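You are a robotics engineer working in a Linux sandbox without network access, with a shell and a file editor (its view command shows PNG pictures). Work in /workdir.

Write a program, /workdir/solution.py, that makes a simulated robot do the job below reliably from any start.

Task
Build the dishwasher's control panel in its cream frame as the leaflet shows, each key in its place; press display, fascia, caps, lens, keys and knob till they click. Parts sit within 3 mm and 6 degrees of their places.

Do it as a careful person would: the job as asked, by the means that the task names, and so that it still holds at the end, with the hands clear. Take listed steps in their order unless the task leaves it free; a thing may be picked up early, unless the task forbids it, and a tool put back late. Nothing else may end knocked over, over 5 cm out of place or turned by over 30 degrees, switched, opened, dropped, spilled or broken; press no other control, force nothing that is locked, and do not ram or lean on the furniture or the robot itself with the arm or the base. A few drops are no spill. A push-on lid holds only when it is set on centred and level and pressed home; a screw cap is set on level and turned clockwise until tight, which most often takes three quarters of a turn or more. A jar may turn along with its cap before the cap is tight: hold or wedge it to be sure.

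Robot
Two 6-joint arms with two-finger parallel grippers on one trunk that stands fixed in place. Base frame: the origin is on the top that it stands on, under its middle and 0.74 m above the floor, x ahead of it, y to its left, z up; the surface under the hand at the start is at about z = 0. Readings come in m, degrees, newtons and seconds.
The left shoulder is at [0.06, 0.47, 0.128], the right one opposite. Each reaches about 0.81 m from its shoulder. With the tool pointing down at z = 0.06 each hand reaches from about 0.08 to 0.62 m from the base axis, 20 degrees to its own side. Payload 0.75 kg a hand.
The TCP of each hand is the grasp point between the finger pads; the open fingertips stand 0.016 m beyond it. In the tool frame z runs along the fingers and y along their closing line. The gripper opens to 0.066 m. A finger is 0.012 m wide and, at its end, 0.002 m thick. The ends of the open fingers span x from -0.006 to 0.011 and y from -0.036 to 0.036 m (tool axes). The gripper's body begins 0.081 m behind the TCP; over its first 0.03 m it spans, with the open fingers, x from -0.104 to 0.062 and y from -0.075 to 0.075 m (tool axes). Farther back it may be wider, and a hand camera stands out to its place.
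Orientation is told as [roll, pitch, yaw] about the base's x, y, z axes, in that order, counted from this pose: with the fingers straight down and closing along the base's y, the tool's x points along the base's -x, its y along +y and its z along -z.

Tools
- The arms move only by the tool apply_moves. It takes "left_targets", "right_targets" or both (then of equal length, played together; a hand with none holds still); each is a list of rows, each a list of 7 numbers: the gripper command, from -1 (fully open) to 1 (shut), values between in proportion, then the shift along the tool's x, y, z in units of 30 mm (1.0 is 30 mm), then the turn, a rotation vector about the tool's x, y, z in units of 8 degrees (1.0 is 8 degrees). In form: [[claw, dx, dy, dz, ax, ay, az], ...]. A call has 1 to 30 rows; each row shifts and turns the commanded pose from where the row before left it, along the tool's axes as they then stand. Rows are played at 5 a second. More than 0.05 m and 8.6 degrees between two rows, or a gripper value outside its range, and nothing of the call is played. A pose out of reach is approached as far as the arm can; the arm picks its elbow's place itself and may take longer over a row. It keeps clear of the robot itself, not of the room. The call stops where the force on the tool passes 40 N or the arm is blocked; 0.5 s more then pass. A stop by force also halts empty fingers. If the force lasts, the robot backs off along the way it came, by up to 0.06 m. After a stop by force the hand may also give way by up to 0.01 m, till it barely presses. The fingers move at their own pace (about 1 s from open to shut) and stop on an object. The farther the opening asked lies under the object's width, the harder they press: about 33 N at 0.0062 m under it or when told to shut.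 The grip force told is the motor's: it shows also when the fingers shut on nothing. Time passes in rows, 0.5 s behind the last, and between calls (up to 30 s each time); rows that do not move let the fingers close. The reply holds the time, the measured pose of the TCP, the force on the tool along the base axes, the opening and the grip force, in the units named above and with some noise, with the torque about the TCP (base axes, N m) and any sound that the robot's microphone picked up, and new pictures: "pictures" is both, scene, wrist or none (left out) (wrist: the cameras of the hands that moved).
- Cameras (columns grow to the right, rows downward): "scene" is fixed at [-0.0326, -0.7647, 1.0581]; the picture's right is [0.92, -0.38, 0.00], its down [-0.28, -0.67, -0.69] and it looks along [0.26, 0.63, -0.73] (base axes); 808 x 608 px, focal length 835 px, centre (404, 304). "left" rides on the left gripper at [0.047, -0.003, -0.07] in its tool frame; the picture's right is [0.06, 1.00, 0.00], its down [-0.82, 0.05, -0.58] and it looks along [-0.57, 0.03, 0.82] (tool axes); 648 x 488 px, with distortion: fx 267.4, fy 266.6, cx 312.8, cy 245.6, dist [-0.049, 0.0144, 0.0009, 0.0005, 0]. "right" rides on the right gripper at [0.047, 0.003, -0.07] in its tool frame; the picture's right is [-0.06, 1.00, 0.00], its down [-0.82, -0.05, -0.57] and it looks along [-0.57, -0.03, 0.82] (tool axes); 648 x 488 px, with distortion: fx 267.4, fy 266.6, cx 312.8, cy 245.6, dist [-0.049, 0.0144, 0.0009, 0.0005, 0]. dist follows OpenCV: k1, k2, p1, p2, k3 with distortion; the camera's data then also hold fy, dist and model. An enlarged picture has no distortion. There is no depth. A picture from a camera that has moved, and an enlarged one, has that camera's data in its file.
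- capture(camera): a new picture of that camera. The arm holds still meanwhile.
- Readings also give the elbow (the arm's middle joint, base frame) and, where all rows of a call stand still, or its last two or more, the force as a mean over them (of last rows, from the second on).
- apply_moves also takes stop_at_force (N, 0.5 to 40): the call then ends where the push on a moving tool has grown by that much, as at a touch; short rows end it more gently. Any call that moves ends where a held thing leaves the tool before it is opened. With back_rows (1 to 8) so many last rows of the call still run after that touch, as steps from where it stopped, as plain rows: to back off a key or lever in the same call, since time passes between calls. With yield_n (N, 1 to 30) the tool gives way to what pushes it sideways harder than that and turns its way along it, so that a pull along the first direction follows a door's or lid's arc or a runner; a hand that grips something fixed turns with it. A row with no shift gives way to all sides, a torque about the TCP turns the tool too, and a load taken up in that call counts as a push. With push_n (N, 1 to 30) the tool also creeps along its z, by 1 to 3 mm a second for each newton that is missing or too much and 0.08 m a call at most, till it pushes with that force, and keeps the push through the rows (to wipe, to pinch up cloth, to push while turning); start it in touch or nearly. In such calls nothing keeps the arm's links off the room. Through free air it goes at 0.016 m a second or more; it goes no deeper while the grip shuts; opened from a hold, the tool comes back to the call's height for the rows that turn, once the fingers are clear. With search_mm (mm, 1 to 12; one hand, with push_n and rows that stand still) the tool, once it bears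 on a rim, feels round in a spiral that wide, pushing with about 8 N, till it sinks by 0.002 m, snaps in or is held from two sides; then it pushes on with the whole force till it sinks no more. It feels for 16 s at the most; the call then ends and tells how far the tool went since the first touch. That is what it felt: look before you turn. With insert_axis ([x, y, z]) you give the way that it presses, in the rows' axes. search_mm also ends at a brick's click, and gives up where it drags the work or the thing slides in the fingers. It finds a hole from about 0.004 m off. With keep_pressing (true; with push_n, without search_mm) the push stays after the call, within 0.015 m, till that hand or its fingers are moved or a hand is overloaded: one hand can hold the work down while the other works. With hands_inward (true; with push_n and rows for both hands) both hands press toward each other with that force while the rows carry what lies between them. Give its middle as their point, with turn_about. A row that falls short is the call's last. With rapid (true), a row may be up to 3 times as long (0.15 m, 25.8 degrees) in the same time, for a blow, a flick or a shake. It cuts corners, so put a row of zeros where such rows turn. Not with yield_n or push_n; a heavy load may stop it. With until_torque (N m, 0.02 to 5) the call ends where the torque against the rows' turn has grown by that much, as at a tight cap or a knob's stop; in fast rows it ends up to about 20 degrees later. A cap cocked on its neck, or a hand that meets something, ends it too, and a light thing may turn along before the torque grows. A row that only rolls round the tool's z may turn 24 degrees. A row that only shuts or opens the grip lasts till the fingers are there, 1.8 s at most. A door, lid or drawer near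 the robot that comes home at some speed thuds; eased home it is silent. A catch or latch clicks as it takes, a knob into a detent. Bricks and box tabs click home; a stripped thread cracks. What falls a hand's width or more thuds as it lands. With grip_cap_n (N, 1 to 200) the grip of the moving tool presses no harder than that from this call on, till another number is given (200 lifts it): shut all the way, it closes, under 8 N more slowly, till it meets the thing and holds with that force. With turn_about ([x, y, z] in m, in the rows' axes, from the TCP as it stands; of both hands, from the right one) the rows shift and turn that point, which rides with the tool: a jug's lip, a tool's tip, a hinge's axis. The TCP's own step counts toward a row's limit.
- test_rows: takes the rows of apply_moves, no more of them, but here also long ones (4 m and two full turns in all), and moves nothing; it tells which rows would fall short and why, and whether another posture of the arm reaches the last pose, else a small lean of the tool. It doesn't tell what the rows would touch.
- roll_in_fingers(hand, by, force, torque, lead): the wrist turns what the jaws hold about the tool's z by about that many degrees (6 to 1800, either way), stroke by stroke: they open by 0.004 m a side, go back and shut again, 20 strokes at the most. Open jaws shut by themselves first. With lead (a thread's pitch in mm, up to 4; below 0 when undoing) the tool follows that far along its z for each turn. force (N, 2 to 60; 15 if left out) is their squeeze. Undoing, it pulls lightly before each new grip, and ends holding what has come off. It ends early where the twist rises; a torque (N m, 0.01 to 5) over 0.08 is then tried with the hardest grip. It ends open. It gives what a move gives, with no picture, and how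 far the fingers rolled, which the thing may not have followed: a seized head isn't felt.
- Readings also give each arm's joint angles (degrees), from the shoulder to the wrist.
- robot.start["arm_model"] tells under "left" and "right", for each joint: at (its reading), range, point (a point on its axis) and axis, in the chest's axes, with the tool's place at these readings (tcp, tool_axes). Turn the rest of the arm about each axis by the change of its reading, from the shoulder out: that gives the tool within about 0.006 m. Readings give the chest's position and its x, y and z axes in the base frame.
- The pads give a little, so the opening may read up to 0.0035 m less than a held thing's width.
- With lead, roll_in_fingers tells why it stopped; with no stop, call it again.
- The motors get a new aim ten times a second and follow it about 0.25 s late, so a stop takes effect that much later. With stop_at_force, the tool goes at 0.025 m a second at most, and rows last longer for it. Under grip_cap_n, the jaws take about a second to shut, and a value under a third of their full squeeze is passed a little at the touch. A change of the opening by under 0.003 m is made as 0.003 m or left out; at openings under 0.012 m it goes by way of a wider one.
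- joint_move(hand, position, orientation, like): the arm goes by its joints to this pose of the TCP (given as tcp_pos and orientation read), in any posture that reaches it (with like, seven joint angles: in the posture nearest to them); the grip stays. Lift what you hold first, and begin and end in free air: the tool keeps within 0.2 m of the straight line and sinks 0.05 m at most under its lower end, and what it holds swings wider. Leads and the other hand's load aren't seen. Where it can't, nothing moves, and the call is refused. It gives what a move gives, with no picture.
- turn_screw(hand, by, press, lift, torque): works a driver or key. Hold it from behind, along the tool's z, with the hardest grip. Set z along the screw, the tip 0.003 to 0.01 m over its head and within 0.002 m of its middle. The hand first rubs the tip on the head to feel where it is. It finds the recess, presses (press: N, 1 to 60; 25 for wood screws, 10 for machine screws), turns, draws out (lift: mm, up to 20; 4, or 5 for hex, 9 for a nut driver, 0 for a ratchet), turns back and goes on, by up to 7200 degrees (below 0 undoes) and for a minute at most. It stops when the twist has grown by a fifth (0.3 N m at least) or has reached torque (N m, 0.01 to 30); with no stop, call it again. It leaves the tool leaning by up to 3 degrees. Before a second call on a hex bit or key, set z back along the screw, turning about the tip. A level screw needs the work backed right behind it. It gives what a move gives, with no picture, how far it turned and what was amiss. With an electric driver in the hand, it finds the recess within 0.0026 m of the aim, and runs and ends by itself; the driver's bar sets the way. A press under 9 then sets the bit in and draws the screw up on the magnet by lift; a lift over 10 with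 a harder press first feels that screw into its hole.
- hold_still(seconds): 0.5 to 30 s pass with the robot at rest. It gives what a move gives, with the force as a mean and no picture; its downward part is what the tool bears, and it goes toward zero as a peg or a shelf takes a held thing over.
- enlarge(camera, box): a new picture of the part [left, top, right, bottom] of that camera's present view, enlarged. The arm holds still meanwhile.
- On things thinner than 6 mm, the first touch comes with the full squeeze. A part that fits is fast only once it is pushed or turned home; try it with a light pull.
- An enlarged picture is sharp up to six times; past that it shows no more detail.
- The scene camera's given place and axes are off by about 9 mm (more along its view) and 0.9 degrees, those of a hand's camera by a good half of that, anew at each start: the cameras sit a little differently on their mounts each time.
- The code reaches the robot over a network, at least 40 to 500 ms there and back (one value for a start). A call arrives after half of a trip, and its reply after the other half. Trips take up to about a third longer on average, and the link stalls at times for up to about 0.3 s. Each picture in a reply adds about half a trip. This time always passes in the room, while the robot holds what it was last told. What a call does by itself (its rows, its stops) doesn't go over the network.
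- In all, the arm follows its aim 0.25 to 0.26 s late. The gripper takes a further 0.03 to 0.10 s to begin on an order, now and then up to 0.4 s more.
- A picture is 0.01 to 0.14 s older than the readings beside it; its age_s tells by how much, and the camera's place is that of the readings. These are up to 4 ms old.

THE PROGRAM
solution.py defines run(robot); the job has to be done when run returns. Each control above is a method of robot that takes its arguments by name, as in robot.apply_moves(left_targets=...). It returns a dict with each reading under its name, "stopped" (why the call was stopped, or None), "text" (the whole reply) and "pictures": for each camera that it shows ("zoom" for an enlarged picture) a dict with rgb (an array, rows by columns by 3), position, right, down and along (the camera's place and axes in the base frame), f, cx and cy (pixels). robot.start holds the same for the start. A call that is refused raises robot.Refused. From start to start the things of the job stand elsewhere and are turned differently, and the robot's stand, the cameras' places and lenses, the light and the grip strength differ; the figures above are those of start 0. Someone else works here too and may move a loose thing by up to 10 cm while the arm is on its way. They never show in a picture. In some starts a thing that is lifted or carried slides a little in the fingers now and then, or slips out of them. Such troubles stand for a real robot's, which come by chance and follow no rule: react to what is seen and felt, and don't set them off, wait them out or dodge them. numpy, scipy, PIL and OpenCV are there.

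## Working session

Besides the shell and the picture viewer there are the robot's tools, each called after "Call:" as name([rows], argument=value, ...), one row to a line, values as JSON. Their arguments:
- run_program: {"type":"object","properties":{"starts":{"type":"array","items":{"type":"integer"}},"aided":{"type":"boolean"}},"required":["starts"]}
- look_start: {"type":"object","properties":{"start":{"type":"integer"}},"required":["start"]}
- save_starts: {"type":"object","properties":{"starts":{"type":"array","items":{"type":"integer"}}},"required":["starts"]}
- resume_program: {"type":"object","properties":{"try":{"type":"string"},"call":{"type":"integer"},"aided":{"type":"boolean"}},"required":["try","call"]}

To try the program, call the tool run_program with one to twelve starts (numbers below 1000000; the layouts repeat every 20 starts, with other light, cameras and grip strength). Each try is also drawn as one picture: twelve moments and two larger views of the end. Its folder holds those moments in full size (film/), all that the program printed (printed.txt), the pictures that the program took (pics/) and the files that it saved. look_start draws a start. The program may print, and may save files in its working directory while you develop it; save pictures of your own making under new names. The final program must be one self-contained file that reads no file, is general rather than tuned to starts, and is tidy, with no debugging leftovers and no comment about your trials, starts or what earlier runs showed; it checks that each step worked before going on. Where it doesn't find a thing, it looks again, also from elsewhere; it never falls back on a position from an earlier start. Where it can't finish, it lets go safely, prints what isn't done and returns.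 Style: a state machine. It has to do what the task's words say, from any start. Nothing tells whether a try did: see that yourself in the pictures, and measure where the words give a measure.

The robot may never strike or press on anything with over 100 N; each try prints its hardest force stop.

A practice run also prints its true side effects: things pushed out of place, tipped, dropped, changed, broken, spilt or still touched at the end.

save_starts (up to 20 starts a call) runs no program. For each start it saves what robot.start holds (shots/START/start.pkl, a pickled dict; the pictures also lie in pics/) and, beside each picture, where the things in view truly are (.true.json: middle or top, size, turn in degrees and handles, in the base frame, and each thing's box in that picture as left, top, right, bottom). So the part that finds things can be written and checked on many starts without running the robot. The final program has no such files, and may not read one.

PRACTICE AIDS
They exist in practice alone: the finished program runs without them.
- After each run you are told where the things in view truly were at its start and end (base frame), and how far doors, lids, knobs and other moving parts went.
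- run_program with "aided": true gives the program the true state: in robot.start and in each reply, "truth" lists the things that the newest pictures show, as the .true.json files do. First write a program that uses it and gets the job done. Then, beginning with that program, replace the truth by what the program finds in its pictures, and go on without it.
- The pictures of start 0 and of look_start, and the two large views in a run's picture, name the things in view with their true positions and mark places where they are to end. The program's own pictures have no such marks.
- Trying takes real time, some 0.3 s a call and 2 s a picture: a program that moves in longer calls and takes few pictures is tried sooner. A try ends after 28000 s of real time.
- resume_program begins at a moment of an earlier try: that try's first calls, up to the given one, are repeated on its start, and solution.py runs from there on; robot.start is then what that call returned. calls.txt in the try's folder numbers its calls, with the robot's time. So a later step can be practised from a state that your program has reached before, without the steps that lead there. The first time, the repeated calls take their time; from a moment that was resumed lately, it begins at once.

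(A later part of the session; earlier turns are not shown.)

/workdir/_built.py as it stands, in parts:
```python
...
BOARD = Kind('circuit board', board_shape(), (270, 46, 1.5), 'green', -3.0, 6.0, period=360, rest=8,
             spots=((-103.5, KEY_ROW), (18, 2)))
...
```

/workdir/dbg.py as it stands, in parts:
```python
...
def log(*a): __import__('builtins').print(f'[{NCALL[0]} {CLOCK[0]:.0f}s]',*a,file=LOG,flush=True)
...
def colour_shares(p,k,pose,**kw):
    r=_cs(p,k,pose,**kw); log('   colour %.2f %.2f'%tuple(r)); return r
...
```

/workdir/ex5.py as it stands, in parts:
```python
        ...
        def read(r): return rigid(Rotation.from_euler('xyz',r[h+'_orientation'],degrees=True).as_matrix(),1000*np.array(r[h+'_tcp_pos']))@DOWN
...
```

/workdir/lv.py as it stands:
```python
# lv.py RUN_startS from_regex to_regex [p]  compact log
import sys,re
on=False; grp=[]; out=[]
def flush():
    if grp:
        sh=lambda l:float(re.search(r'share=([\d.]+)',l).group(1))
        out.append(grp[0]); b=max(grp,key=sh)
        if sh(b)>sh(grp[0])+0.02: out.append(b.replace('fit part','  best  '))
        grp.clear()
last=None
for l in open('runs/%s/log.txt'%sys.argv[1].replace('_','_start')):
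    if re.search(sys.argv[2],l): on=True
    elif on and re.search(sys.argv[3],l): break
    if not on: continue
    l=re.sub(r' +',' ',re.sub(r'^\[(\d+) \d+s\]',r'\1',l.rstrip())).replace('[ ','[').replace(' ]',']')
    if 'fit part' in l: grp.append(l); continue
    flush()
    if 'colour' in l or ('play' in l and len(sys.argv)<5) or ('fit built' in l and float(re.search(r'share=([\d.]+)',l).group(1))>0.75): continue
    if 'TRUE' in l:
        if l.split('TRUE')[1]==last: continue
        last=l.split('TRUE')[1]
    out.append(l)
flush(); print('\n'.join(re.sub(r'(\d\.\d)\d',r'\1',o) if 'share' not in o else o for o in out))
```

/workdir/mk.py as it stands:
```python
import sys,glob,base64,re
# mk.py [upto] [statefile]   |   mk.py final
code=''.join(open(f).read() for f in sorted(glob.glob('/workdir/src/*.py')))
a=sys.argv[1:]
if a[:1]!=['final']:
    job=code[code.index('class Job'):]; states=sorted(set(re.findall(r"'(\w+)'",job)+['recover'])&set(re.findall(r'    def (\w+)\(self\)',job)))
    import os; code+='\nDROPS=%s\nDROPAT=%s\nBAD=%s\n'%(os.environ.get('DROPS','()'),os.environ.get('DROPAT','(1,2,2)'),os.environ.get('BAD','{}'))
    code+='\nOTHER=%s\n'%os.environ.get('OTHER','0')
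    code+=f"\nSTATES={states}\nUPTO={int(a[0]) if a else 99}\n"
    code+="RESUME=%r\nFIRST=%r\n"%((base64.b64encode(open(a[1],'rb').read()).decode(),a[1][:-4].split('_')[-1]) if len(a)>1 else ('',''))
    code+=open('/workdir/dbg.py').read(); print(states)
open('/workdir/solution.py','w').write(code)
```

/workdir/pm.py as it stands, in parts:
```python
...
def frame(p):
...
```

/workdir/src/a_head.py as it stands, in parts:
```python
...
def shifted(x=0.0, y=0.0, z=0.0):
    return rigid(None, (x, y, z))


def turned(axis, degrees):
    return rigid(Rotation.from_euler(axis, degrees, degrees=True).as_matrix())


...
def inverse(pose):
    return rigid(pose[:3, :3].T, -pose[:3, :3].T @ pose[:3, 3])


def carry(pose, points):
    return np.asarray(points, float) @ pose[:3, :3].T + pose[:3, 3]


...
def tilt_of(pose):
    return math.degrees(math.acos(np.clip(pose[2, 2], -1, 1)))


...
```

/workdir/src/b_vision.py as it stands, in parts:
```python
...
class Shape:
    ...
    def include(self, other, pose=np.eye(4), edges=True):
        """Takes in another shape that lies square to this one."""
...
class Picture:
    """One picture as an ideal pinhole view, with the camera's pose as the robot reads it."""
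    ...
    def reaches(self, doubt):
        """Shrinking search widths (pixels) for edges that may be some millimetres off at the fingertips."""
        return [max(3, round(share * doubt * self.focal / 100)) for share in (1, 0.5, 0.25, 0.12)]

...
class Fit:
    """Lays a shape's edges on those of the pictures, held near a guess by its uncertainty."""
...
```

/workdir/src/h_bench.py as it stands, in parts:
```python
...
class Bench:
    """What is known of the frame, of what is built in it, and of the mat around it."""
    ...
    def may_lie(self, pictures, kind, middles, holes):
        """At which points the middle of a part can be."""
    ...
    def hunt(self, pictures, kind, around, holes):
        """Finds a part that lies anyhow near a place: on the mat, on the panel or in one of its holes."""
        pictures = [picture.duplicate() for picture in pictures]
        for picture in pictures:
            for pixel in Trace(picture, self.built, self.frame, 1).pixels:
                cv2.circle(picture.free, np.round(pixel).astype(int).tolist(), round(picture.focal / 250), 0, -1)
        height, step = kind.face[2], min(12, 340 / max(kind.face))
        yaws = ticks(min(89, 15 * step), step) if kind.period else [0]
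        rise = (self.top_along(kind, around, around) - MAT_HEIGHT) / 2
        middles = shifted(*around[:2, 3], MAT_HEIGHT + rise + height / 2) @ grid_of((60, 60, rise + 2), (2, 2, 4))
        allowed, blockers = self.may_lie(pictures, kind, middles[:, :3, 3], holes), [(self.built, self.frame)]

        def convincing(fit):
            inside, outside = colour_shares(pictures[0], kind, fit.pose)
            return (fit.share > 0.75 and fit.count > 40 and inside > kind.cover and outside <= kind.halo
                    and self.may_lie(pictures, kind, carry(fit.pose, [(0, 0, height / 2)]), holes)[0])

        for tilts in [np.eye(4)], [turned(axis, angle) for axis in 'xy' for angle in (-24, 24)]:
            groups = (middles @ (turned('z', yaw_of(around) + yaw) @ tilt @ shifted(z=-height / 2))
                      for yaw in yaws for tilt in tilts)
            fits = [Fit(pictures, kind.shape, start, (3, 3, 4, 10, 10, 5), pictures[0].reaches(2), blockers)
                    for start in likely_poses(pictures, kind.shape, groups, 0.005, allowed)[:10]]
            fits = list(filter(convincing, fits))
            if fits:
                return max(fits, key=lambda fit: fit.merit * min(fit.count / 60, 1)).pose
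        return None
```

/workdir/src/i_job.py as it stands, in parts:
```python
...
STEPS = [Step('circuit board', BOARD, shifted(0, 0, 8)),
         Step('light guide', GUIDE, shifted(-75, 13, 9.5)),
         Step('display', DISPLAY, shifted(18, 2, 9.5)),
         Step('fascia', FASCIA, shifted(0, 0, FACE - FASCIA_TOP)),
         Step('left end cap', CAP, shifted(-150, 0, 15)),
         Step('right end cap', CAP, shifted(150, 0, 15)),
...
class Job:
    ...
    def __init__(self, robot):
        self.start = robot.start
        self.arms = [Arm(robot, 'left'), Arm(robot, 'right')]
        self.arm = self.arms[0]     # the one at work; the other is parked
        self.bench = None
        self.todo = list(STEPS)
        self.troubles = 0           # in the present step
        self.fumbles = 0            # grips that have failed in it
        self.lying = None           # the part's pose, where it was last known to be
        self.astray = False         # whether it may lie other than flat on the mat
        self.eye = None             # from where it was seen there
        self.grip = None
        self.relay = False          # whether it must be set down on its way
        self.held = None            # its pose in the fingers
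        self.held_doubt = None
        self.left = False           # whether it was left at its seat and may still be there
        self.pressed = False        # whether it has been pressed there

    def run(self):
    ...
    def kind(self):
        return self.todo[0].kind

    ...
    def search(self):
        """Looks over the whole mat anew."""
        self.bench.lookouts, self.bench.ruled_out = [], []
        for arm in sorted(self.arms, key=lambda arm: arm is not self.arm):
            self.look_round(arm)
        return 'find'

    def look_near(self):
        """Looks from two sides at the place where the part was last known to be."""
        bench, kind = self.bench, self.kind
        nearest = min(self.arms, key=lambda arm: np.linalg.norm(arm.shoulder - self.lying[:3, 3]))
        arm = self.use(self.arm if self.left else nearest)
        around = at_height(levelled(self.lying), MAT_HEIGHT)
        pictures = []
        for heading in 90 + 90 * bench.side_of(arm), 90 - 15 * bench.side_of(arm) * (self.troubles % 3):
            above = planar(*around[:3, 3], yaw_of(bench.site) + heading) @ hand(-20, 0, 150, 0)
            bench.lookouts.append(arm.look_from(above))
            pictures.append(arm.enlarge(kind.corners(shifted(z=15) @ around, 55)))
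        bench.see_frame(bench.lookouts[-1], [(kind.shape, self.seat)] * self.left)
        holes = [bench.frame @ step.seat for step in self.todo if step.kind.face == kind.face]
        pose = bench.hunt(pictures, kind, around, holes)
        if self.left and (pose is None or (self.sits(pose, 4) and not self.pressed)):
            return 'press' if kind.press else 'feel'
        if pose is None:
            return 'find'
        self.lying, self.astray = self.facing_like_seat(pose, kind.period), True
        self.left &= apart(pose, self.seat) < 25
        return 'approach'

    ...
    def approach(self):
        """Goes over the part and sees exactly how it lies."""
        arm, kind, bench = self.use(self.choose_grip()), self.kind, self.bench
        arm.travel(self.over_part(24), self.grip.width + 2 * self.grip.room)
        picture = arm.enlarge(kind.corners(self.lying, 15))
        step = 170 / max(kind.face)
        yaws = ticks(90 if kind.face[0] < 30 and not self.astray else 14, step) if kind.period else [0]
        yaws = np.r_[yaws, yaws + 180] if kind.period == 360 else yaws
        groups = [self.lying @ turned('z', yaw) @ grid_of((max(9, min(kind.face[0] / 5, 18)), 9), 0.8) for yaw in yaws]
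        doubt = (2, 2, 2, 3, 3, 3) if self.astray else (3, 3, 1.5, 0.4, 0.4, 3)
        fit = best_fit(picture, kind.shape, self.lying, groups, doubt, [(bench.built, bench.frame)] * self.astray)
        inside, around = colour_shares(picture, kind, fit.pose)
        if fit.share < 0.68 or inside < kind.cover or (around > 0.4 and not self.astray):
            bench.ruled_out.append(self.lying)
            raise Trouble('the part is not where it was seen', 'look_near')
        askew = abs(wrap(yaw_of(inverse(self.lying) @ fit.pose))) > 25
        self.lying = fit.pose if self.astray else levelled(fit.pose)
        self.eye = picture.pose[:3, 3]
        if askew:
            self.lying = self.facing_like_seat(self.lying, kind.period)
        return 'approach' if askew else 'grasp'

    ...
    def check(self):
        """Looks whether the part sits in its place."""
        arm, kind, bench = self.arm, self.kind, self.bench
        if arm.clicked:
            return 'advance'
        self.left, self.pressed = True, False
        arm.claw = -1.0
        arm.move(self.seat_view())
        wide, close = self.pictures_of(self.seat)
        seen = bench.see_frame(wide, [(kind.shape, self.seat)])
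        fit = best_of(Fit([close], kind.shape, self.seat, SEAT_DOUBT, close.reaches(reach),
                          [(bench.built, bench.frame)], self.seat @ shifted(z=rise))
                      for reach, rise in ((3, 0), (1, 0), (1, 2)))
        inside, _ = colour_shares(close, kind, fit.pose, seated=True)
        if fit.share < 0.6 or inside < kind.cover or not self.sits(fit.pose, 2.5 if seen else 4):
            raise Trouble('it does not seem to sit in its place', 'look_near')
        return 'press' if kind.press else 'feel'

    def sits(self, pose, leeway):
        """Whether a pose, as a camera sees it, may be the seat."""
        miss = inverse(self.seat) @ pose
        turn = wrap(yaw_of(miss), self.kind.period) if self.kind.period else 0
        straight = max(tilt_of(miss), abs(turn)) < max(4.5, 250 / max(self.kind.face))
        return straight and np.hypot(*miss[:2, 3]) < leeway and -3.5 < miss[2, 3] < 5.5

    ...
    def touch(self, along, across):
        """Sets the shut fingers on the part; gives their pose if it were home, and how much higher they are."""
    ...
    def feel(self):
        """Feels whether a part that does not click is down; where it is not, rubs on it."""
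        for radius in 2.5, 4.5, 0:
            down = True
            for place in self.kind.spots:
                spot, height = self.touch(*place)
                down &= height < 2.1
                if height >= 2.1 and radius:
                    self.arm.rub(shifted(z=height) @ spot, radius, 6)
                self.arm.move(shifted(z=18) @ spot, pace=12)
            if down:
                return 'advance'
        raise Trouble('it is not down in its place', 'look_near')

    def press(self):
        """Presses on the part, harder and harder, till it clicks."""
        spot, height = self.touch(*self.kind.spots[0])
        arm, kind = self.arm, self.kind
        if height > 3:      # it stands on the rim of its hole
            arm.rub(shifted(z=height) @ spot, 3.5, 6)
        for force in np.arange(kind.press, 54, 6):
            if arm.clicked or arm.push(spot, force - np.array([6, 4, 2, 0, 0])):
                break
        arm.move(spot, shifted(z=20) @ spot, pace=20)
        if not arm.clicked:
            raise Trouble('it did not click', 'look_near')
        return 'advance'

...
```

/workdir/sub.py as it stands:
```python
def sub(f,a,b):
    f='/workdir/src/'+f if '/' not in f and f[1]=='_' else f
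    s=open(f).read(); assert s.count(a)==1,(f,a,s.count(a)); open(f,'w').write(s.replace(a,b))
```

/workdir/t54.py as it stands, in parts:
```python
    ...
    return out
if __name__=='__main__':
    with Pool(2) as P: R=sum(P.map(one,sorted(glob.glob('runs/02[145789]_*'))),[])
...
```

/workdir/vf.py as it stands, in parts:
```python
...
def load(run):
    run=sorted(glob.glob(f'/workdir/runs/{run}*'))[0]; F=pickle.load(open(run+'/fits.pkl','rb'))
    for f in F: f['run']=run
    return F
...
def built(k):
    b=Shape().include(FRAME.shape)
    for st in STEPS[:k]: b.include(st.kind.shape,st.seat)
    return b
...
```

```bash
cd /workdir && python3 lv.py 034_327 'FIND lens' 'GIVE_UP' | cut -c1-140 | grep -v -e RECOVER -e 'MISS' | head -90
```

```text
302 FIND lens left
302 APPROACH lens left
305 LOST [-299. 204. 5.] yaw 0 tilt 0
305 fit part p305 n=217 share=1.00 moved [-0.31 -1.58 2.01 0.11 -0.17 1.38] strain 1.6
305 GRASP lens left
307 MAT seen 2.0 felt 2.4 [-2.2 0.3 9.8]
310 BRING lens left
312 TRUE -2.0 65.0 foot 20.0 top 30.0 yaw -0.0 tilt 1
313 fit part p313 n=179 share=1.00 moved [0.24 0.03 -0.16 0.11 -0.16 0.22] strain 0.7
313 EST [-2. 64.5 20.9 0.6 1. 0.2] held [-0.0 0.0 -0.0 0.3 -0.2 0.2]
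313 DROP at row 4 of 8
315 PRINT lens: dropped on purpose
317 CHECK lens left
319 TRUE -3.0 60.0 foot -25.0 top -16.0 yaw 3.0 tilt 180
320 fit part p320 n=188 share=0.76 moved [-0.54 -0.12 -0.49 -0.85 -0.07 -0.86] strain 1.7
320   best   p320 n=148 share=0.80 moved [-0.93 0.21 -0.49 -0.12 -2.17 -0.47] strain 2.0
320 PRINT lens: it does not seem to sit in its place
320 LOOK_NEAR lens left
322 LOST [15. 62. 5.] yaw 3 tilt 180
326 HUNT (array([16.2, 62.9, 0.4]), 'yaw 3 tilt 2') 4s
326 APPROACH lens left
329 fit part p329 n=233 share=0.64 moved [1.38 -0.22 -0.68 0.25 -1.83 0.15] strain 1.0
329   best   p329 n=233 share=0.80 moved [0.38 0.41 0.62 -0.65 0.38 -1.93] strain 0.8
329 GRASP lens right
339 BRING lens right
341 TRUE -1.0 46.0 foot 14.0 top 24.0 yaw 1.0 tilt 179
342 TRUE -1.0 47.0 foot 14.0 top 24.0 yaw 1.0 tilt 179
342 fit part p342 n=193 share=0.71 moved [-1.57 0.33 -0.65 0.27 1.55 -0.24] strain 1.6
342   best   p342 n=193 share=0.82 moved [1.65 0.07 0.28 -0.48 4.06 0.27] strain 1.2
342 EST [-0.4 46.2 13.9 -0.8 0.1 1.6] held [4.1 -0.0 2.7 -0.0 1.4 -0.0]
343 ALIGN lens right
344 TRUE -2.0 0.0 foot 24.0 top 34.0 yaw -0.0 tilt 179
345 fit part p345 n=189 share=0.84 moved [0.05 0.03 0.12 -0.07 0.08 -0.03] strain 0.7
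345 EST [-1.0 -0.1 24.0 -0.0 -0.1 -0.0] held [4.2 -0.0 2.8 -0.0 1.5 -0.0]
347 TRUE -1.0 2.0 foot 14.0 top 23.0 yaw -0.0 tilt 179
348 fit part p348 n=189 share=0.85 moved [0.02 0. 0.06 -0.09 0.02 -0.] strain 0.4
348 EST [-0.9 1.6 13.5 0.3 0.6 -0.0] held [4.2 -0.0 2.9 -0.1 1.5 -0.0]
352 INSERT lens right
357 PRINT lens: it did not go in
357 BRING lens right
359 TRUE -2.0 66.0 foot 25.0 top 35.0 yaw -0.0 tilt 180
360 fit part p360 n=189 share=0.81 moved [-0.18 -0.03 -0.25 -0.01 0.54 0.13] strain 0.5
360 fit built p359 n=418 share=0.73 moved [-0.08 0.06 -0.09 -0.03 0.09 -0.06] strain 0.7
360 EST [-1.9 65.4 24.9 0.2 0.3 -0.1] held [4.0 -0.0 2.6 -0.1 2.0 0.0]
361 ALIGN lens right
362 TRUE 0.0 -3.0 foot 19.0 top 30.0 yaw -0.0 tilt 179
363 TRUE 0.0 -3.0 foot 20.0 top 30.0 yaw -0.0 tilt 179
363 fit part p363 n=189 share=0.80 moved [0.1 0. 0.16 -0.07 -0. -0.08] strain 0.8
363   best   p363 n=189 share=0.83 moved [0.15 0.01 0.24 -0.06 -0.05 -0.11] strain 0.2
363 EST [0.3 -3.5 19.4 -0.2 -0.5 0.0] held [4.1 -0.0 2.8 -0.2 2.0 -0.0]
365 TRUE 1.0 1.0 foot 14.0 top 23.0 yaw -0.0 tilt 180
366 fit part p366 n=189 share=0.85 moved [0.04 0. 0.08 -0.05 -0.03 -0.03] strain 0.4
366 EST [0.7 0.8 13.5 -0.1 0.2 0.1] held [4.1 -0.0 2.8 -0.3 2.0 -0.0]
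370 INSERT lens right
375 PRINT lens: it did not go in
375 SET_DOWN lens right
380 APPROACH lens right
383 LOST [77. 78. 5.] yaw 0 tilt 180
383 fit part p383 n=217 share=1.00 moved [-0.15 -0.74 -1.81 0.03 0.3 -0.1] strain 1.4
383 GRASP lens right
386 MAT seen -1.8 felt 1.2 [1.1 0.4 14.1]
391 BRING lens right
393 TRUE 18.0 65.0 foot 27.0 top 36.0 yaw -0.0 tilt 179
394 fit part p394 n=196 share=0.61 moved [-0.04 0.19 -1.01 0.57 2.22 -0.36] strain 2.0
394   best   p394 n=199 share=0.89 moved [-2.55 0.2 -3. -0.63 2.06 0.42] strain 1.5
394 EST [16.9 65.7 25.0 -0.0 2.2 0.2] held [-3.9 0.2 -3.2 -0.4 2.2 0.4]
395 ALIGN lens right
396 TRUE 1.0 -1.0 foot 20.0 top 32.0 yaw -1.0 tilt 177
397 fit part p397 n=197 share=0.82 moved [0.01 0.05 0.04 -0.28 0.16 -0.01] strain 1.0
397 EST [0.2 -0.6 19.3 -0.4 -0.4 0.0] held [-3.9 0.2 -3.1 -0.7 2.3 0.4]
399 TRUE 2.0 0.0 foot 10.0 top 22.0 yaw -1.0 tilt 178
400 fit part p400 n=197 share=0.83 moved [0. 0.03 0.01 -0.02 0.06 0.] strain 0.3
400 EST [0.9 0.5 9.2 -0.0 0.0 -0.3] held [-3.9 0.2 -3.1 -0.7 2.4 0.4]
405 INSERT lens right
409 CHECK lens right
411 TRUE 1.0 0.0 foot 0.0 top 16.0 yaw -1.0 tilt 174
412 fit part p412 n=202 share=1.00 moved [1.8 -0.05 3.34 -0.02 -5.39 -0.44] strain 4.4
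412 PRESS lens right
416 FELT 4.2
421 SAYS stopped in row 4 (right hand): the force on the tool passed its limit at 40 N ;
422 PRINT lens: it did not click
422 LOOK_NEAR lens right
425 LOST [21. 2. 33.] yaw 0 tilt 174
429 HUNT None 19s
429 PRESS lens right
433 FELT 3.9
438 SAYS stopped in row 5 (right hand): the force on the tool passed its limit at 41 N ;
439 PRINT lens: it did not click
439 LOOK_NEAR lens right
442 LOST [20. 2. 33.] yaw 0 tilt 174
```

```bash
cd /workdir && python3 lv.py 034_318 'FIND right end' 'GIVE_UP' | cut -c1-140 | grep -v -e RECOVER -e 'MISS' | sed -n 8,32p; echo; python3 lv.py 034_319 'FIND right end' 'GIVE_UP' | cut -c1-140 | grep -v -e RECOVER -e 'MISS' | sed -n 8,45p
```

```text
284 BRING right end cap right
286 TRUE 1.0 66.0 foot 35.0 top 53.0 yaw -0.0 tilt 1
287 fit part p287 n=166 share=1.00 moved [-0.4 -0.06 -0.48 -0.37 -0.43 -0.06] strain 1.4
287 EST [1.2 66.1 35.4 -0.1 -1.3 -0.0] held [-0.0 -0.0 -1.0 -0.4 -0.4 -0.0]
287 DROP at row 4 of 8
289 PRINT right end cap: dropped on purpose
291 CHECK right end cap right
293 TRUE 1.0 23.0 foot 0.0 top 30.0 yaw -0.0 tilt 13
294 fit part p294 n=110 share=0.61 moved [-0.43 1.44 -1.15 1.14 -1. 2.] strain 3.7
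294 PRINT right end cap: it does not seem to sit in its place
294 LOOK_NEAR right end cap right
296 LOST [151. 23. 30.] yaw 0 tilt 13
300 HUNT None 27s
300 PRESS right end cap right
304 FELT 1.7
309 SAYS stopped in row 5 (right hand): the force on the tool passed its limit at 42 N ;
310 PRINT right end cap: it did not click
310 LOOK_NEAR right end cap right
313 LOST [150. 24. 30.] yaw 0 tilt 13
317 HUNT None 22s
317 PRESS right end cap right
321 FELT 1.4
326 SAYS stopped in row 5 (right hand): the force on the tool passed its limit at 43 N ;
327 PRINT right end cap: it did not click
327 LOOK_NEAR right end cap right

295 BRING right end cap right
297 TRUE 2.0 64.0 foot 35.0 top 53.0 yaw -0.0 tilt 1
298 fit part p298 n=166 share=0.98 moved [-0.78 0. -0.54 -0.16 -0.59 0.14] strain 1.8
298 EST [2.7 64.6 35.5 0.4 -2.7 0.1] held [-0.1 -0. -0.1 -0.3 -2. 0.2]
298 DROP at row 4 of 8
300 PRINT right end cap: dropped on purpose
301 CHECK right end cap right
303 TRUE 1.0 40.0 foot -18.0 top 34.0 yaw -0.0 tilt 43
304 fit part p304 n=143 share=0.40 moved [-1.12 1.63 -0.07 0.34 -0.57 0.76] strain 2.7
304   best   p304 n=157 share=0.78 moved [0.46 0.48 0.28 -0.19 -1.66 -0.12] strain 1.4
304 PRINT right end cap: it does not seem to sit in its place
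304 LOOK_NEAR right end cap right
306 LOST [151. 40. 23.] yaw 0 tilt 43
310 HUNT None 28s
310 PRESS right end cap right
316 PRINT right end cap: the fingers do not feel it in its place
316 LOOK_NEAR right end cap right
323 HUNT None 26s
323 FIND right end cap right
323 APPROACH right end cap right
326 LOST [-150. 0. 24.] yaw 0 tilt 0
326 fit part p326 n=196 share=0.00 moved [0. 0. 0. 0. 0. 0.] strain 0.0
326   best   p326 n=144 share=0.10 moved [-0. -0.53 0.04 0. 0. 0.34] strain 0.2
326 PRINT right end cap: the part is not where it was seen
326 LOOK_NEAR right end cap left
333 fit built p332 n=0 share=0.00 moved [0. 0. 0. 0. 0. 0.] strain 0.0
333 HUNT None 16s
333 FIND right end cap left
333 PRINT right end cap: the part is not in sight
333 LOOK_NEAR right end cap left
339 fit built p338 n=0 share=0.00 moved [0. 0. 0. 0. 0. 0.] strain 0.0
339 HUNT None 14s
339 FIND right end cap left
339 PRINT right end cap: the part is not in sight
339 SEARCH right end cap left
356 FIND right end cap right
356 APPROACH right end cap right
358 LOST [151. 43. 24.] yaw 1 tilt 48
```

```bash
cd /workdir && cat > t57.py <<'E'
import pickle,glob,sys,numpy as np
exec(''.join(open(f).read() for f in sorted(glob.glob('src/*.py'))))
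np.set_printoptions(precision=1,suppress=True)
def up(pd):
    p=Picture.__new__(Picture); p.__dict__.update(pd); p.rgb=cv2.imdecode(pd['rgb'],1).astype('float32'); p.free=cv2.imdecode(pd['free'],0); return p
ims=[]
for f,rolls in [('runs/034_start318/hunt0300.pkl',(13,-13)),('runs/034_start319/hunt0310.pkl',(43,-43)),('runs/034_start327/hunt0429.pkl',(0,))]:
    d=pickle.load(open(f,'rb')); pics=[up(p) for p in d['pics']]; st=STEPS[d['step']]; k=st.kind
    B=Bench(d['frame'])
    for s in STEPS[:d['step']]: B.built.include(s.kind.shape,s.seat)
    t=min(d['truth'],key=lambda t:np.linalg.norm(1000*np.array(t['centre'][:2])-d['around'][:2,3]))
    c=carry(inverse(d['tf']),1000*np.array(t['centre'])); print(f,c,t['tilt'])
    best=None
    for r in rolls:
      for dz in (0,3):
        g=d['frame']@shifted(*c)@shifted(z=dz)@turned('x',r)@shifted(z=-k.face[2]/2)
        F=Fit(pics,k.shape,g,(3,3,4,10,10,5),pics[0].reaches(2),[(B.built,B.frame)])
        m=carry(F.pose,[(0,0,k.face[2]/2)])
        print('  ',r,dz,'share %.2f n %d'%(F.share,F.count),carry(inverse(B.frame),m),'tilt %.0f'%tilt_of(F.pose),'colour %.2f %.2f'%tuple(colour_shares(pics[0],k,F.pose)),B.may_lie(pics,k,m,[B.frame@st.seat]))
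    for p in pics: ims.append(cv2.resize(p.rgb.astype('uint8')[:,:,::-1],(432,325)))
cv2.imwrite('/tmp/h.png',np.vstack([np.hstack(ims[0::2]),np.hstack(ims[1::2])]))
E
python3 t57.py; grep -n -A9 'lens: it did not click' runs/034_start322/log.txt runs/034_start325/log.txt | grep -e HUNT -e PRESS -e APPROACH -e LOST | cut -c1-140
```

```text
runs/034_start318/hunt0300.pkl [151.  23.  30.] 13
   13 0 share 0.95 n 303 [[150.3  23.5  30.4]] tilt 13 colour 1.00 0.56 [ True]
   13 3 share 0.94 n 303 [[150.3  23.4  30.4]] tilt 13 colour 1.00 0.56 [ True]
   -13 0 share 0.94 n 305 [[150.3  23.5  30.4]] tilt 12 colour 1.00 0.56 [ True]
   -13 3 share 0.94 n 305 [[150.3  23.5  30.5]] tilt 12 colour 1.00 0.56 [ True]
runs/034_start319/hunt0310.pkl [151.  40.  23.] 43
   43 0 share 0.46 n 229 [[151.2  39.7  18.3]] tilt 43 colour 0.73 0.48 [ True]
   43 3 share 0.34 n 312 [[151.   40.4  25.1]] tilt 48 colour 0.72 0.44 [ True]
   -43 0 share 0.78 n 373 [[150.3  41.2  23.1]] tilt 43 colour 0.77 0.21 [ True]
   -43 3 share 0.80 n 374 [[150.5  41.3  22.9]] tilt 43 colour 0.78 0.20 [ True]
runs/034_start327/hunt0429.pkl [21.  2. 33.] 174
   0 0 share 0.74 n 367 [[20.9  2.  30.8]] tilt 3 colour 0.26 0.00 [ True]
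   0 3 share 0.93 n 373 [[20.4  2.3 31. ]] tilt 6 colour 0.24 0.00 [ True]
runs/034_start322/log.txt-535-[311 631s]    LOST [16. 12. 37.] yaw -1 tilt 0
runs/034_start325/log.txt-693-[342 588s]    LOST [18. 10. 34.] yaw 2 tilt 20
```

View /tmp/h.png

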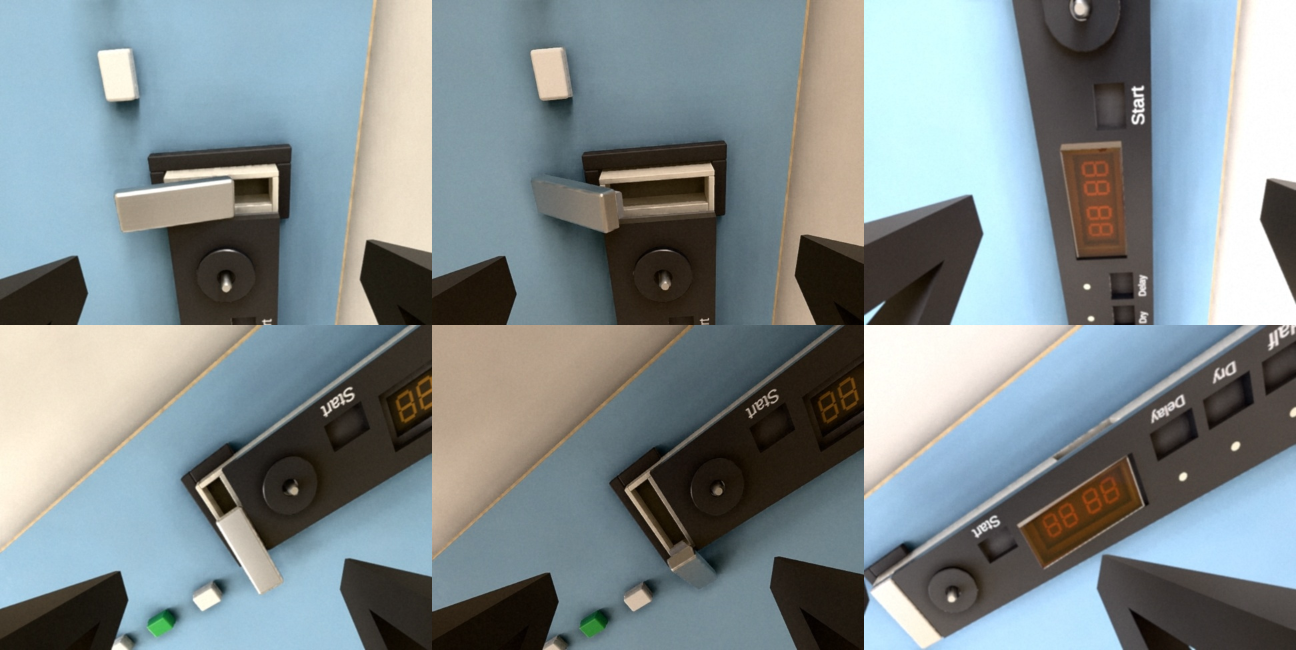

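```bash
cd /workdir && grep -n -A16 'def colour_shares' src/g_finding.py; ls runs/0*/hunt*.pkl | wc -l; nproc; grep -n "colour_shares" src/*.py
```

```text
44:def colour_shares(picture, kind, pose, seated=False):
45-    """How much of a part's face has its colour, and how much of a band around it."""
46-    length, width, height = kind.face
47-    points = flat_grid(length / 2 + 8, width / 2 + 8, 1.0, height)
48-    classes, shown = colours_at(picture, carry(pose, points))
49-    depths = kind.depths(points[..., 0], points[..., 1])
50-    zones = shown & (depths > 1), shown & (depths < -3) & (depths > -8)
51-    coloured = classes[kind.tint or kind.colour] | (classes[kind.colour] & (not seated))
52-    return [(coloured & zone).sum() / max(zone.sum(), 1) for zone in zones]
53-
54-
55-class TopView:
56-    """What a picture shows steeply enough, as seen from straight above, for things at one height."""
57-
58-    def __init__(self, picture, height):
59-        eye = picture.pose[:3, 3]
60-        reach = 1.3 * (eye[2] - height)
219
2
src/g_finding.py:44:def colour_shares(picture, kind, pose, seated=False):
src/h_bench.py:115:            inside, outside = colour_shares(pictures[0], kind, fit.pose)
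src/i_job.py:263:        inside, around = colour_shares(picture, kind, fit.pose)
src/i_job.py:442:        inside, _ = colour_shares(close, kind, fit.pose, seated=True)
```

```bash
cd /workdir && cat > t58.py <<'E'
import os; os.environ['OMP_NUM_THREADS']=os.environ['OPENBLAS_NUM_THREADS']='1'
import pickle,glob,sys,numpy as np
from multiprocessing import Pool
code=''.join(open(f).read() for f in sorted(glob.glob('src/*.py')))
code=code.replace("            fits = list(filter(convincing, fits))\n","            ALL.append([(f.share,f.count,f.merit,*colour_shares(pictures[0],kind,f.pose),*colour_shares(pictures[1],kind,f.pose),bool(self.may_lie(pictures, kind, carry(f.pose, [(0, 0, height / 2)]), holes)[0]),f.pose) for f in fits]); fits = list(filter(convincing, fits))\n")
ALL=[]; exec(code); cv2.setNumThreads(1)
def up(pd):
    p=Picture.__new__(Picture); p.__dict__.update(pd); p.rgb=cv2.imdecode(pd['rgb'],1).astype('float32'); p.free=cv2.imdecode(pd['free'],0); return p
def one(f):
    try:
        d=pickle.load(open(f,'rb')); pics=[up(p) for p in d['pics']]; st=STEPS[d['step']]; k=st.kind
        B=Bench(d['frame'])
        for s in STEPS[:d['step']]: B.built.include(s.kind.shape,s.seat)
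        ALL.clear(); B.hunt(pics,k,d['around'],[B.frame@s.seat for s in STEPS[d['step']:] if s.kind.face==k.face])
        T=[(carry(inverse(d['tf']),1000*np.array(t['centre'])),t['tilt']) for t in d['truth'] or []]
        out=[]
        for rnd in ALL:
            o=[]
            for *v,pose in rnd:
                m=carry(inverse(B.frame)@pose,(0,0,k.face[2]/2 if k is not BOARD else 20))
                e=min([(np.linalg.norm((m-c)[:2]),t) for c,t in T],default=(999,0))
                o.append((*v,*e))
            out.append(o)
        return f,k.name,out
    except Exception as e: return f,'ERR '+repr(e),[]
if __name__=='__main__':
    with Pool(2) as P: R=P.map(one,sorted(glob.glob('runs/0*/hunt*.pkl')),1)
    pickle.dump(R,open('t58.pkl','wb')); print(len(R),sum(r[1].startswith('ERR') for r in R))
E
python3 t58.py
```

```text
Still running in the background as job /tmp/bash_jobs.1000/73a2f523cdb3 (pid 13810).
```

```bash
cd /workdir && cat /tmp/bash_jobs.1000/73a2f523cdb3/stdout && cat > t59.py <<'E'
import pickle,glob,collections
exec(''.join(open(f).read() for f in sorted(glob.glob('src/*.py'))))
K={s.kind.name:s.kind for s in STEPS}
R=[r for r in pickle.load(open('t58.pkl','rb')) if not r[1].startswith('ERR')]
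def old(k,s,n,m,i,o,i2,o2,ok): return s>.75 and n>40 and i>k.cover and o<=k.halo and ok
def pick(rule,k,out):
    for rnd in out:
        c=[v for v in rnd if rule(k,*v[:8])]
        if c: return max(c,key=lambda v:v[2]*min(v[1]/60,1))
def cls(v): return 'none' if v is None else 'good' if v[8]<5 else 'bad'
print(collections.Counter(cls(pick(old,K[n],o)) for f,n,o in R))
for S,N in (0.85,200),(0.9,200),(0.88,250):
    new=lambda k,s,n,m,i,o,i2,o2,ok: old(k,s,n,m,i,o,i2,o2,ok) or (s>S and n>N and ok and i>k.cover/2)
    ch=[(f[5:],n,cls(pick(old,K[n],o)),cls(pick(new,K[n],o)),np.round(pick(new,K[n],o),2).tolist()) for f,n,o in R if cls(pick(old,K[n],o))!=cls(pick(new,K[n],o))]
    print(S,N,collections.Counter((c[1],c[2],c[3]) for c in ch))
    for c in ch:
        if c[3]=='bad': print('    ',c)
print(collections.Counter((n,f[5:17]) for f,n,o in R if cls(pick(new,K[n],o))=='none' and any(v[8]<3 and v[0]>.75 for r in o for v in r)))
E
python3 t59.py
```

```text
219 0
Counter({'good': 133, 'none': 80, 'bad': 6})
0.85 200 Counter({('end cap', 'none', 'good'): 7, ('lens', 'none', 'good'): 3, ('end cap', 'none', 'bad'): 1, ('lens', 'bad', 'good'): 1})
     ('034_start319/hunt0365.pkl', 'end cap', 'none', 'bad', [0.87, 238.0, 0.84, 0.56, 0.71, 0.66, 0.41, 1.0, 40.73, 42.0])
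0.9 200 Counter({('end cap', 'none', 'good'): 6, ('lens', 'none', 'good'): 2, ('lens', 'bad', 'good'): 1})
0.88 250 Counter({('end cap', 'none', 'good'): 5, ('lens', 'none', 'good'): 2})
Counter({('end cap', '034_start318'): 2, ('option key', '021_start21/'): 1, ('lens', '034_start327'): 1})
```

```bash
cd /workdir && python3 - <<'E'
import glob,re,collections
C=collections.Counter()
for f in sorted(glob.glob('runs/0*/log.txt')):
    if int(f[5:8])<18: continue
    n=0;last=None
    for l in open(f):
        m=re.match(r'\[\d+ \d+s\] ([A-Z_]+) ',l)
        if not m: continue
        s=m.group(1)
        if s in('CHECK','FIND','GRASP','GIVE_UP'):
            if n>1: C[(last,n,'failed')]+=1
            n=0
        if s in('PRESS','FEEL'): n+=1; last=s
        if s=='ADVANCE':
            if n: C[(last,n,'worked')]+=1
            n=0
print(sorted(C.items()))
E
cat > /tmp/e.py <<'E'
from sub import sub
sub('i_job.py',"        self.pressed = False        # whether it has been pressed there\n","        self.presses = 0            # how often it has been pressed there\n")
sub('i_job.py','''        if self.left and (pose is None or (self.sits(pose, 4) and not self.pressed)):
            return 'press' if kind.press else 'feel'
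        if pose is None:
            return 'find'
''','''        if self.left and (self.presses < 2 if pose is None else self.sits(pose, 4) and not self.presses):
            return 'press' if kind.press else 'feel'
        if pose is None and not self.left:
            return 'find'
        if pose is None:    # it may be stuck in its hole, where it hardly shows
            pose, self.left = self.seat, False
''')
sub('i_job.py',"        self.left, self.pressed = True, False\n","        self.left, self.presses = True, 0\n")
sub('i_job.py',"        self.pressed = True\n","")
sub('i_job.py',"        for radius in 2.5, 4.5, 0:\n","        self.presses += 1\n        for radius in 2.5, 4.5, 0:\n")
sub('i_job.py',"        spot, height = self.touch(*self.kind.spots[0])\n","        self.presses += 1\n        spot, height = self.touch(*self.kind.spots[0])\n")
sub('i_job.py','''        if fit.share < 0.68 or inside < kind.cover or (around > 0.4 and not self.astray):
''','''        cover = kind.cover / 2 if self.astray and unmistakable(fit) else kind.cover
        if fit.share < 0.68 or inside < cover or (around > 0.4 and not self.astray):
''')
sub('h_bench.py','''            return (fit.share > 0.75 and fit.count > 40 and inside > kind.cover and outside <= kind.halo
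''','''            coloured = inside > kind.cover / 2 if unmistakable(fit) else inside > kind.cover and outside <= kind.halo
            return (fit.share > 0.75 and fit.count > 40 and coloured
''')
sub('g_finding.py','''class TopView:
''','''def unmistakable(fit):
    """Whether the edges fit so well that the colours, which the panel may spoil, count for little."""
    return fit.share > 0.9 and fit.count > 200


class TopView:
''')
E
PYTHONPATH=. python3 /tmp/e.py; grep -n "pressed" src/*.py
```

```text
[(('FEEL', 1, 'worked'), 213), (('FEEL', 2, 'failed'), 1), (('FEEL', 3, 'worked'), 1), (('PRESS', 1, 'worked'), 708), (('PRESS', 2, 'failed'), 1), (('PRESS', 5, 'failed'), 1), (('PRESS', 7, 'failed'), 1)]
src/i_job.py:84:        self.presses = 0            # how often it has been pressed there
```

```bash
cd /workdir && python3 - <<'E'
import glob,re
for f in sorted(glob.glob('runs/0*/log.txt')):
    if int(f[5:8])<18: continue
    n=0;L=[]
    for l in open(f):
        m=re.match(r'\[\d+ \d+s\] ([A-Z_]+) ',l)
        if re.search('FELT|HUNT|PRINT|LOST|FEEL',l): L.append(l.strip()[:80])
        if not m: continue
        s=m.group(1)
        if s=='ADVANCE' and n==3: print(f); print('\n'.join(L))
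        if s in('CHECK','FIND','GRASP','GIVE_UP','ADVANCE'): n=0;L=[]
        if s=='FEEL': n+=1
E
```

```text
runs/028_start213/log.txt
[154 290s] FEEL light guide left
[159 297s]    FELT 1.0
[164 305s]    FELT 2.4
[170 318s]    FELT 2.3
[176 332s]    FELT 1.0
[182 341s]    FELT 2.5
[187 349s]    FELT 2.5
[188 350s] PRINT light guide: it is not down in its place
[191 354s]    LOST [-76.  13.  15.] yaw 0 tilt 0
[195 358s]    HUNT None 16s
[195 358s] FEEL light guide left
[199 382s]    FELT 3.2
[206 397s]    FELT 1.4
[212 406s]    FELT 2.6
[218 420s]    FELT 1.4
[224 428s]    FELT 1.2
[230 438s]    FELT 3.0
[231 439s] PRINT light guide: it is not down in its place
[234 442s]    LOST [-76.  12.  15.] yaw 0 tilt 0
[238 447s]    HUNT None 17s
[238 447s] FEEL light guide left
[242 472s]    FELT 2.4
[248 486s]    FELT 2.1
[255 501s]    FELT 2.1
[260 508s]    FELT 1.2
```

```bash
cd /workdir && python3 - <<'E'
from sub import sub
sub('i_job.py','''        if self.left and (self.presses < 2 if pose is None else self.sits(pose, 4) and not self.presses):
            return 'press' if kind.press else 'feel'
''','''        may_repeat = self.presses < 2 or not kind.press     # a gentle feel at will, a hard press only once
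        if self.left and (may_repeat if pose is None else self.sits(pose, 4) and not self.presses):
            return 'press' if kind.press else 'feel'
''')
sub('i_job.py',"# how often it has been pressed there","# how often it has been pressed or felt there")
E
sed -n '/def look_near/,/def facing/p' src/i_job.py; OTHER=1 DROPS='(0,3,4,5,6)' DROPAT='(2,)' python3 mk.py 7 && python3 mock.py 012 0 2>&1 | tail -2
```

```text
    def look_near(self):
        """Looks from two sides at the place where the part was last known to be."""
        bench, kind = self.bench, self.kind
        nearest = min(self.arms, key=lambda arm: np.linalg.norm(arm.shoulder - self.lying[:3, 3]))
        arm = self.use(self.arm if self.left else nearest)
        around = at_height(levelled(self.lying), MAT_HEIGHT)
        pictures = []
        for heading in 90 + 90 * bench.side_of(arm), 90 - 15 * bench.side_of(arm) * (self.troubles % 3):
            above = planar(*around[:3, 3], yaw_of(bench.site) + heading) @ hand(-20, 0, 150, 0)
            bench.lookouts.append(arm.look_from(above))
            pictures.append(arm.enlarge(kind.corners(shifted(z=15) @ around, 55)))
        bench.see_frame(bench.lookouts[-1], [(kind.shape, self.seat)] * self.left)
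        holes = [bench.frame @ step.seat for step in self.todo if step.kind.face == kind.face]
        pose = bench.hunt(pictures, kind, around, holes)
        may_repeat = self.presses < 2 or not kind.press     # a gentle feel at will, a hard press only once
        if self.left and (may_repeat if pose is None else self.sits(pose, 4) and not self.presses):
            return 'press' if kind.press else 'feel'
        if pose is None and not self.left:
            return 'find'
        if pose is None:    # it may be stuck in its hole, where it hardly shows
            pose, self.left = self.seat, False
        self.lying, self.astray = self.facing_like_seat(pose, kind.period), True
        self.left &= apart(pose, self.seat) < 25
        return 'approach'

    def facing_like_seat(self, pose, period):
['advance', 'align', 'approach', 'bring', 'check', 'feel', 'find', 'give_up', 'grasp', 'insert', 'look_near', 'park', 'press', 'recover', 'search', 'set_down', 'survey']
Not done: On/Off key, Half key, Dry key, Delay key, Start key, dial ri
layout 2 clock 353 calls 219
```

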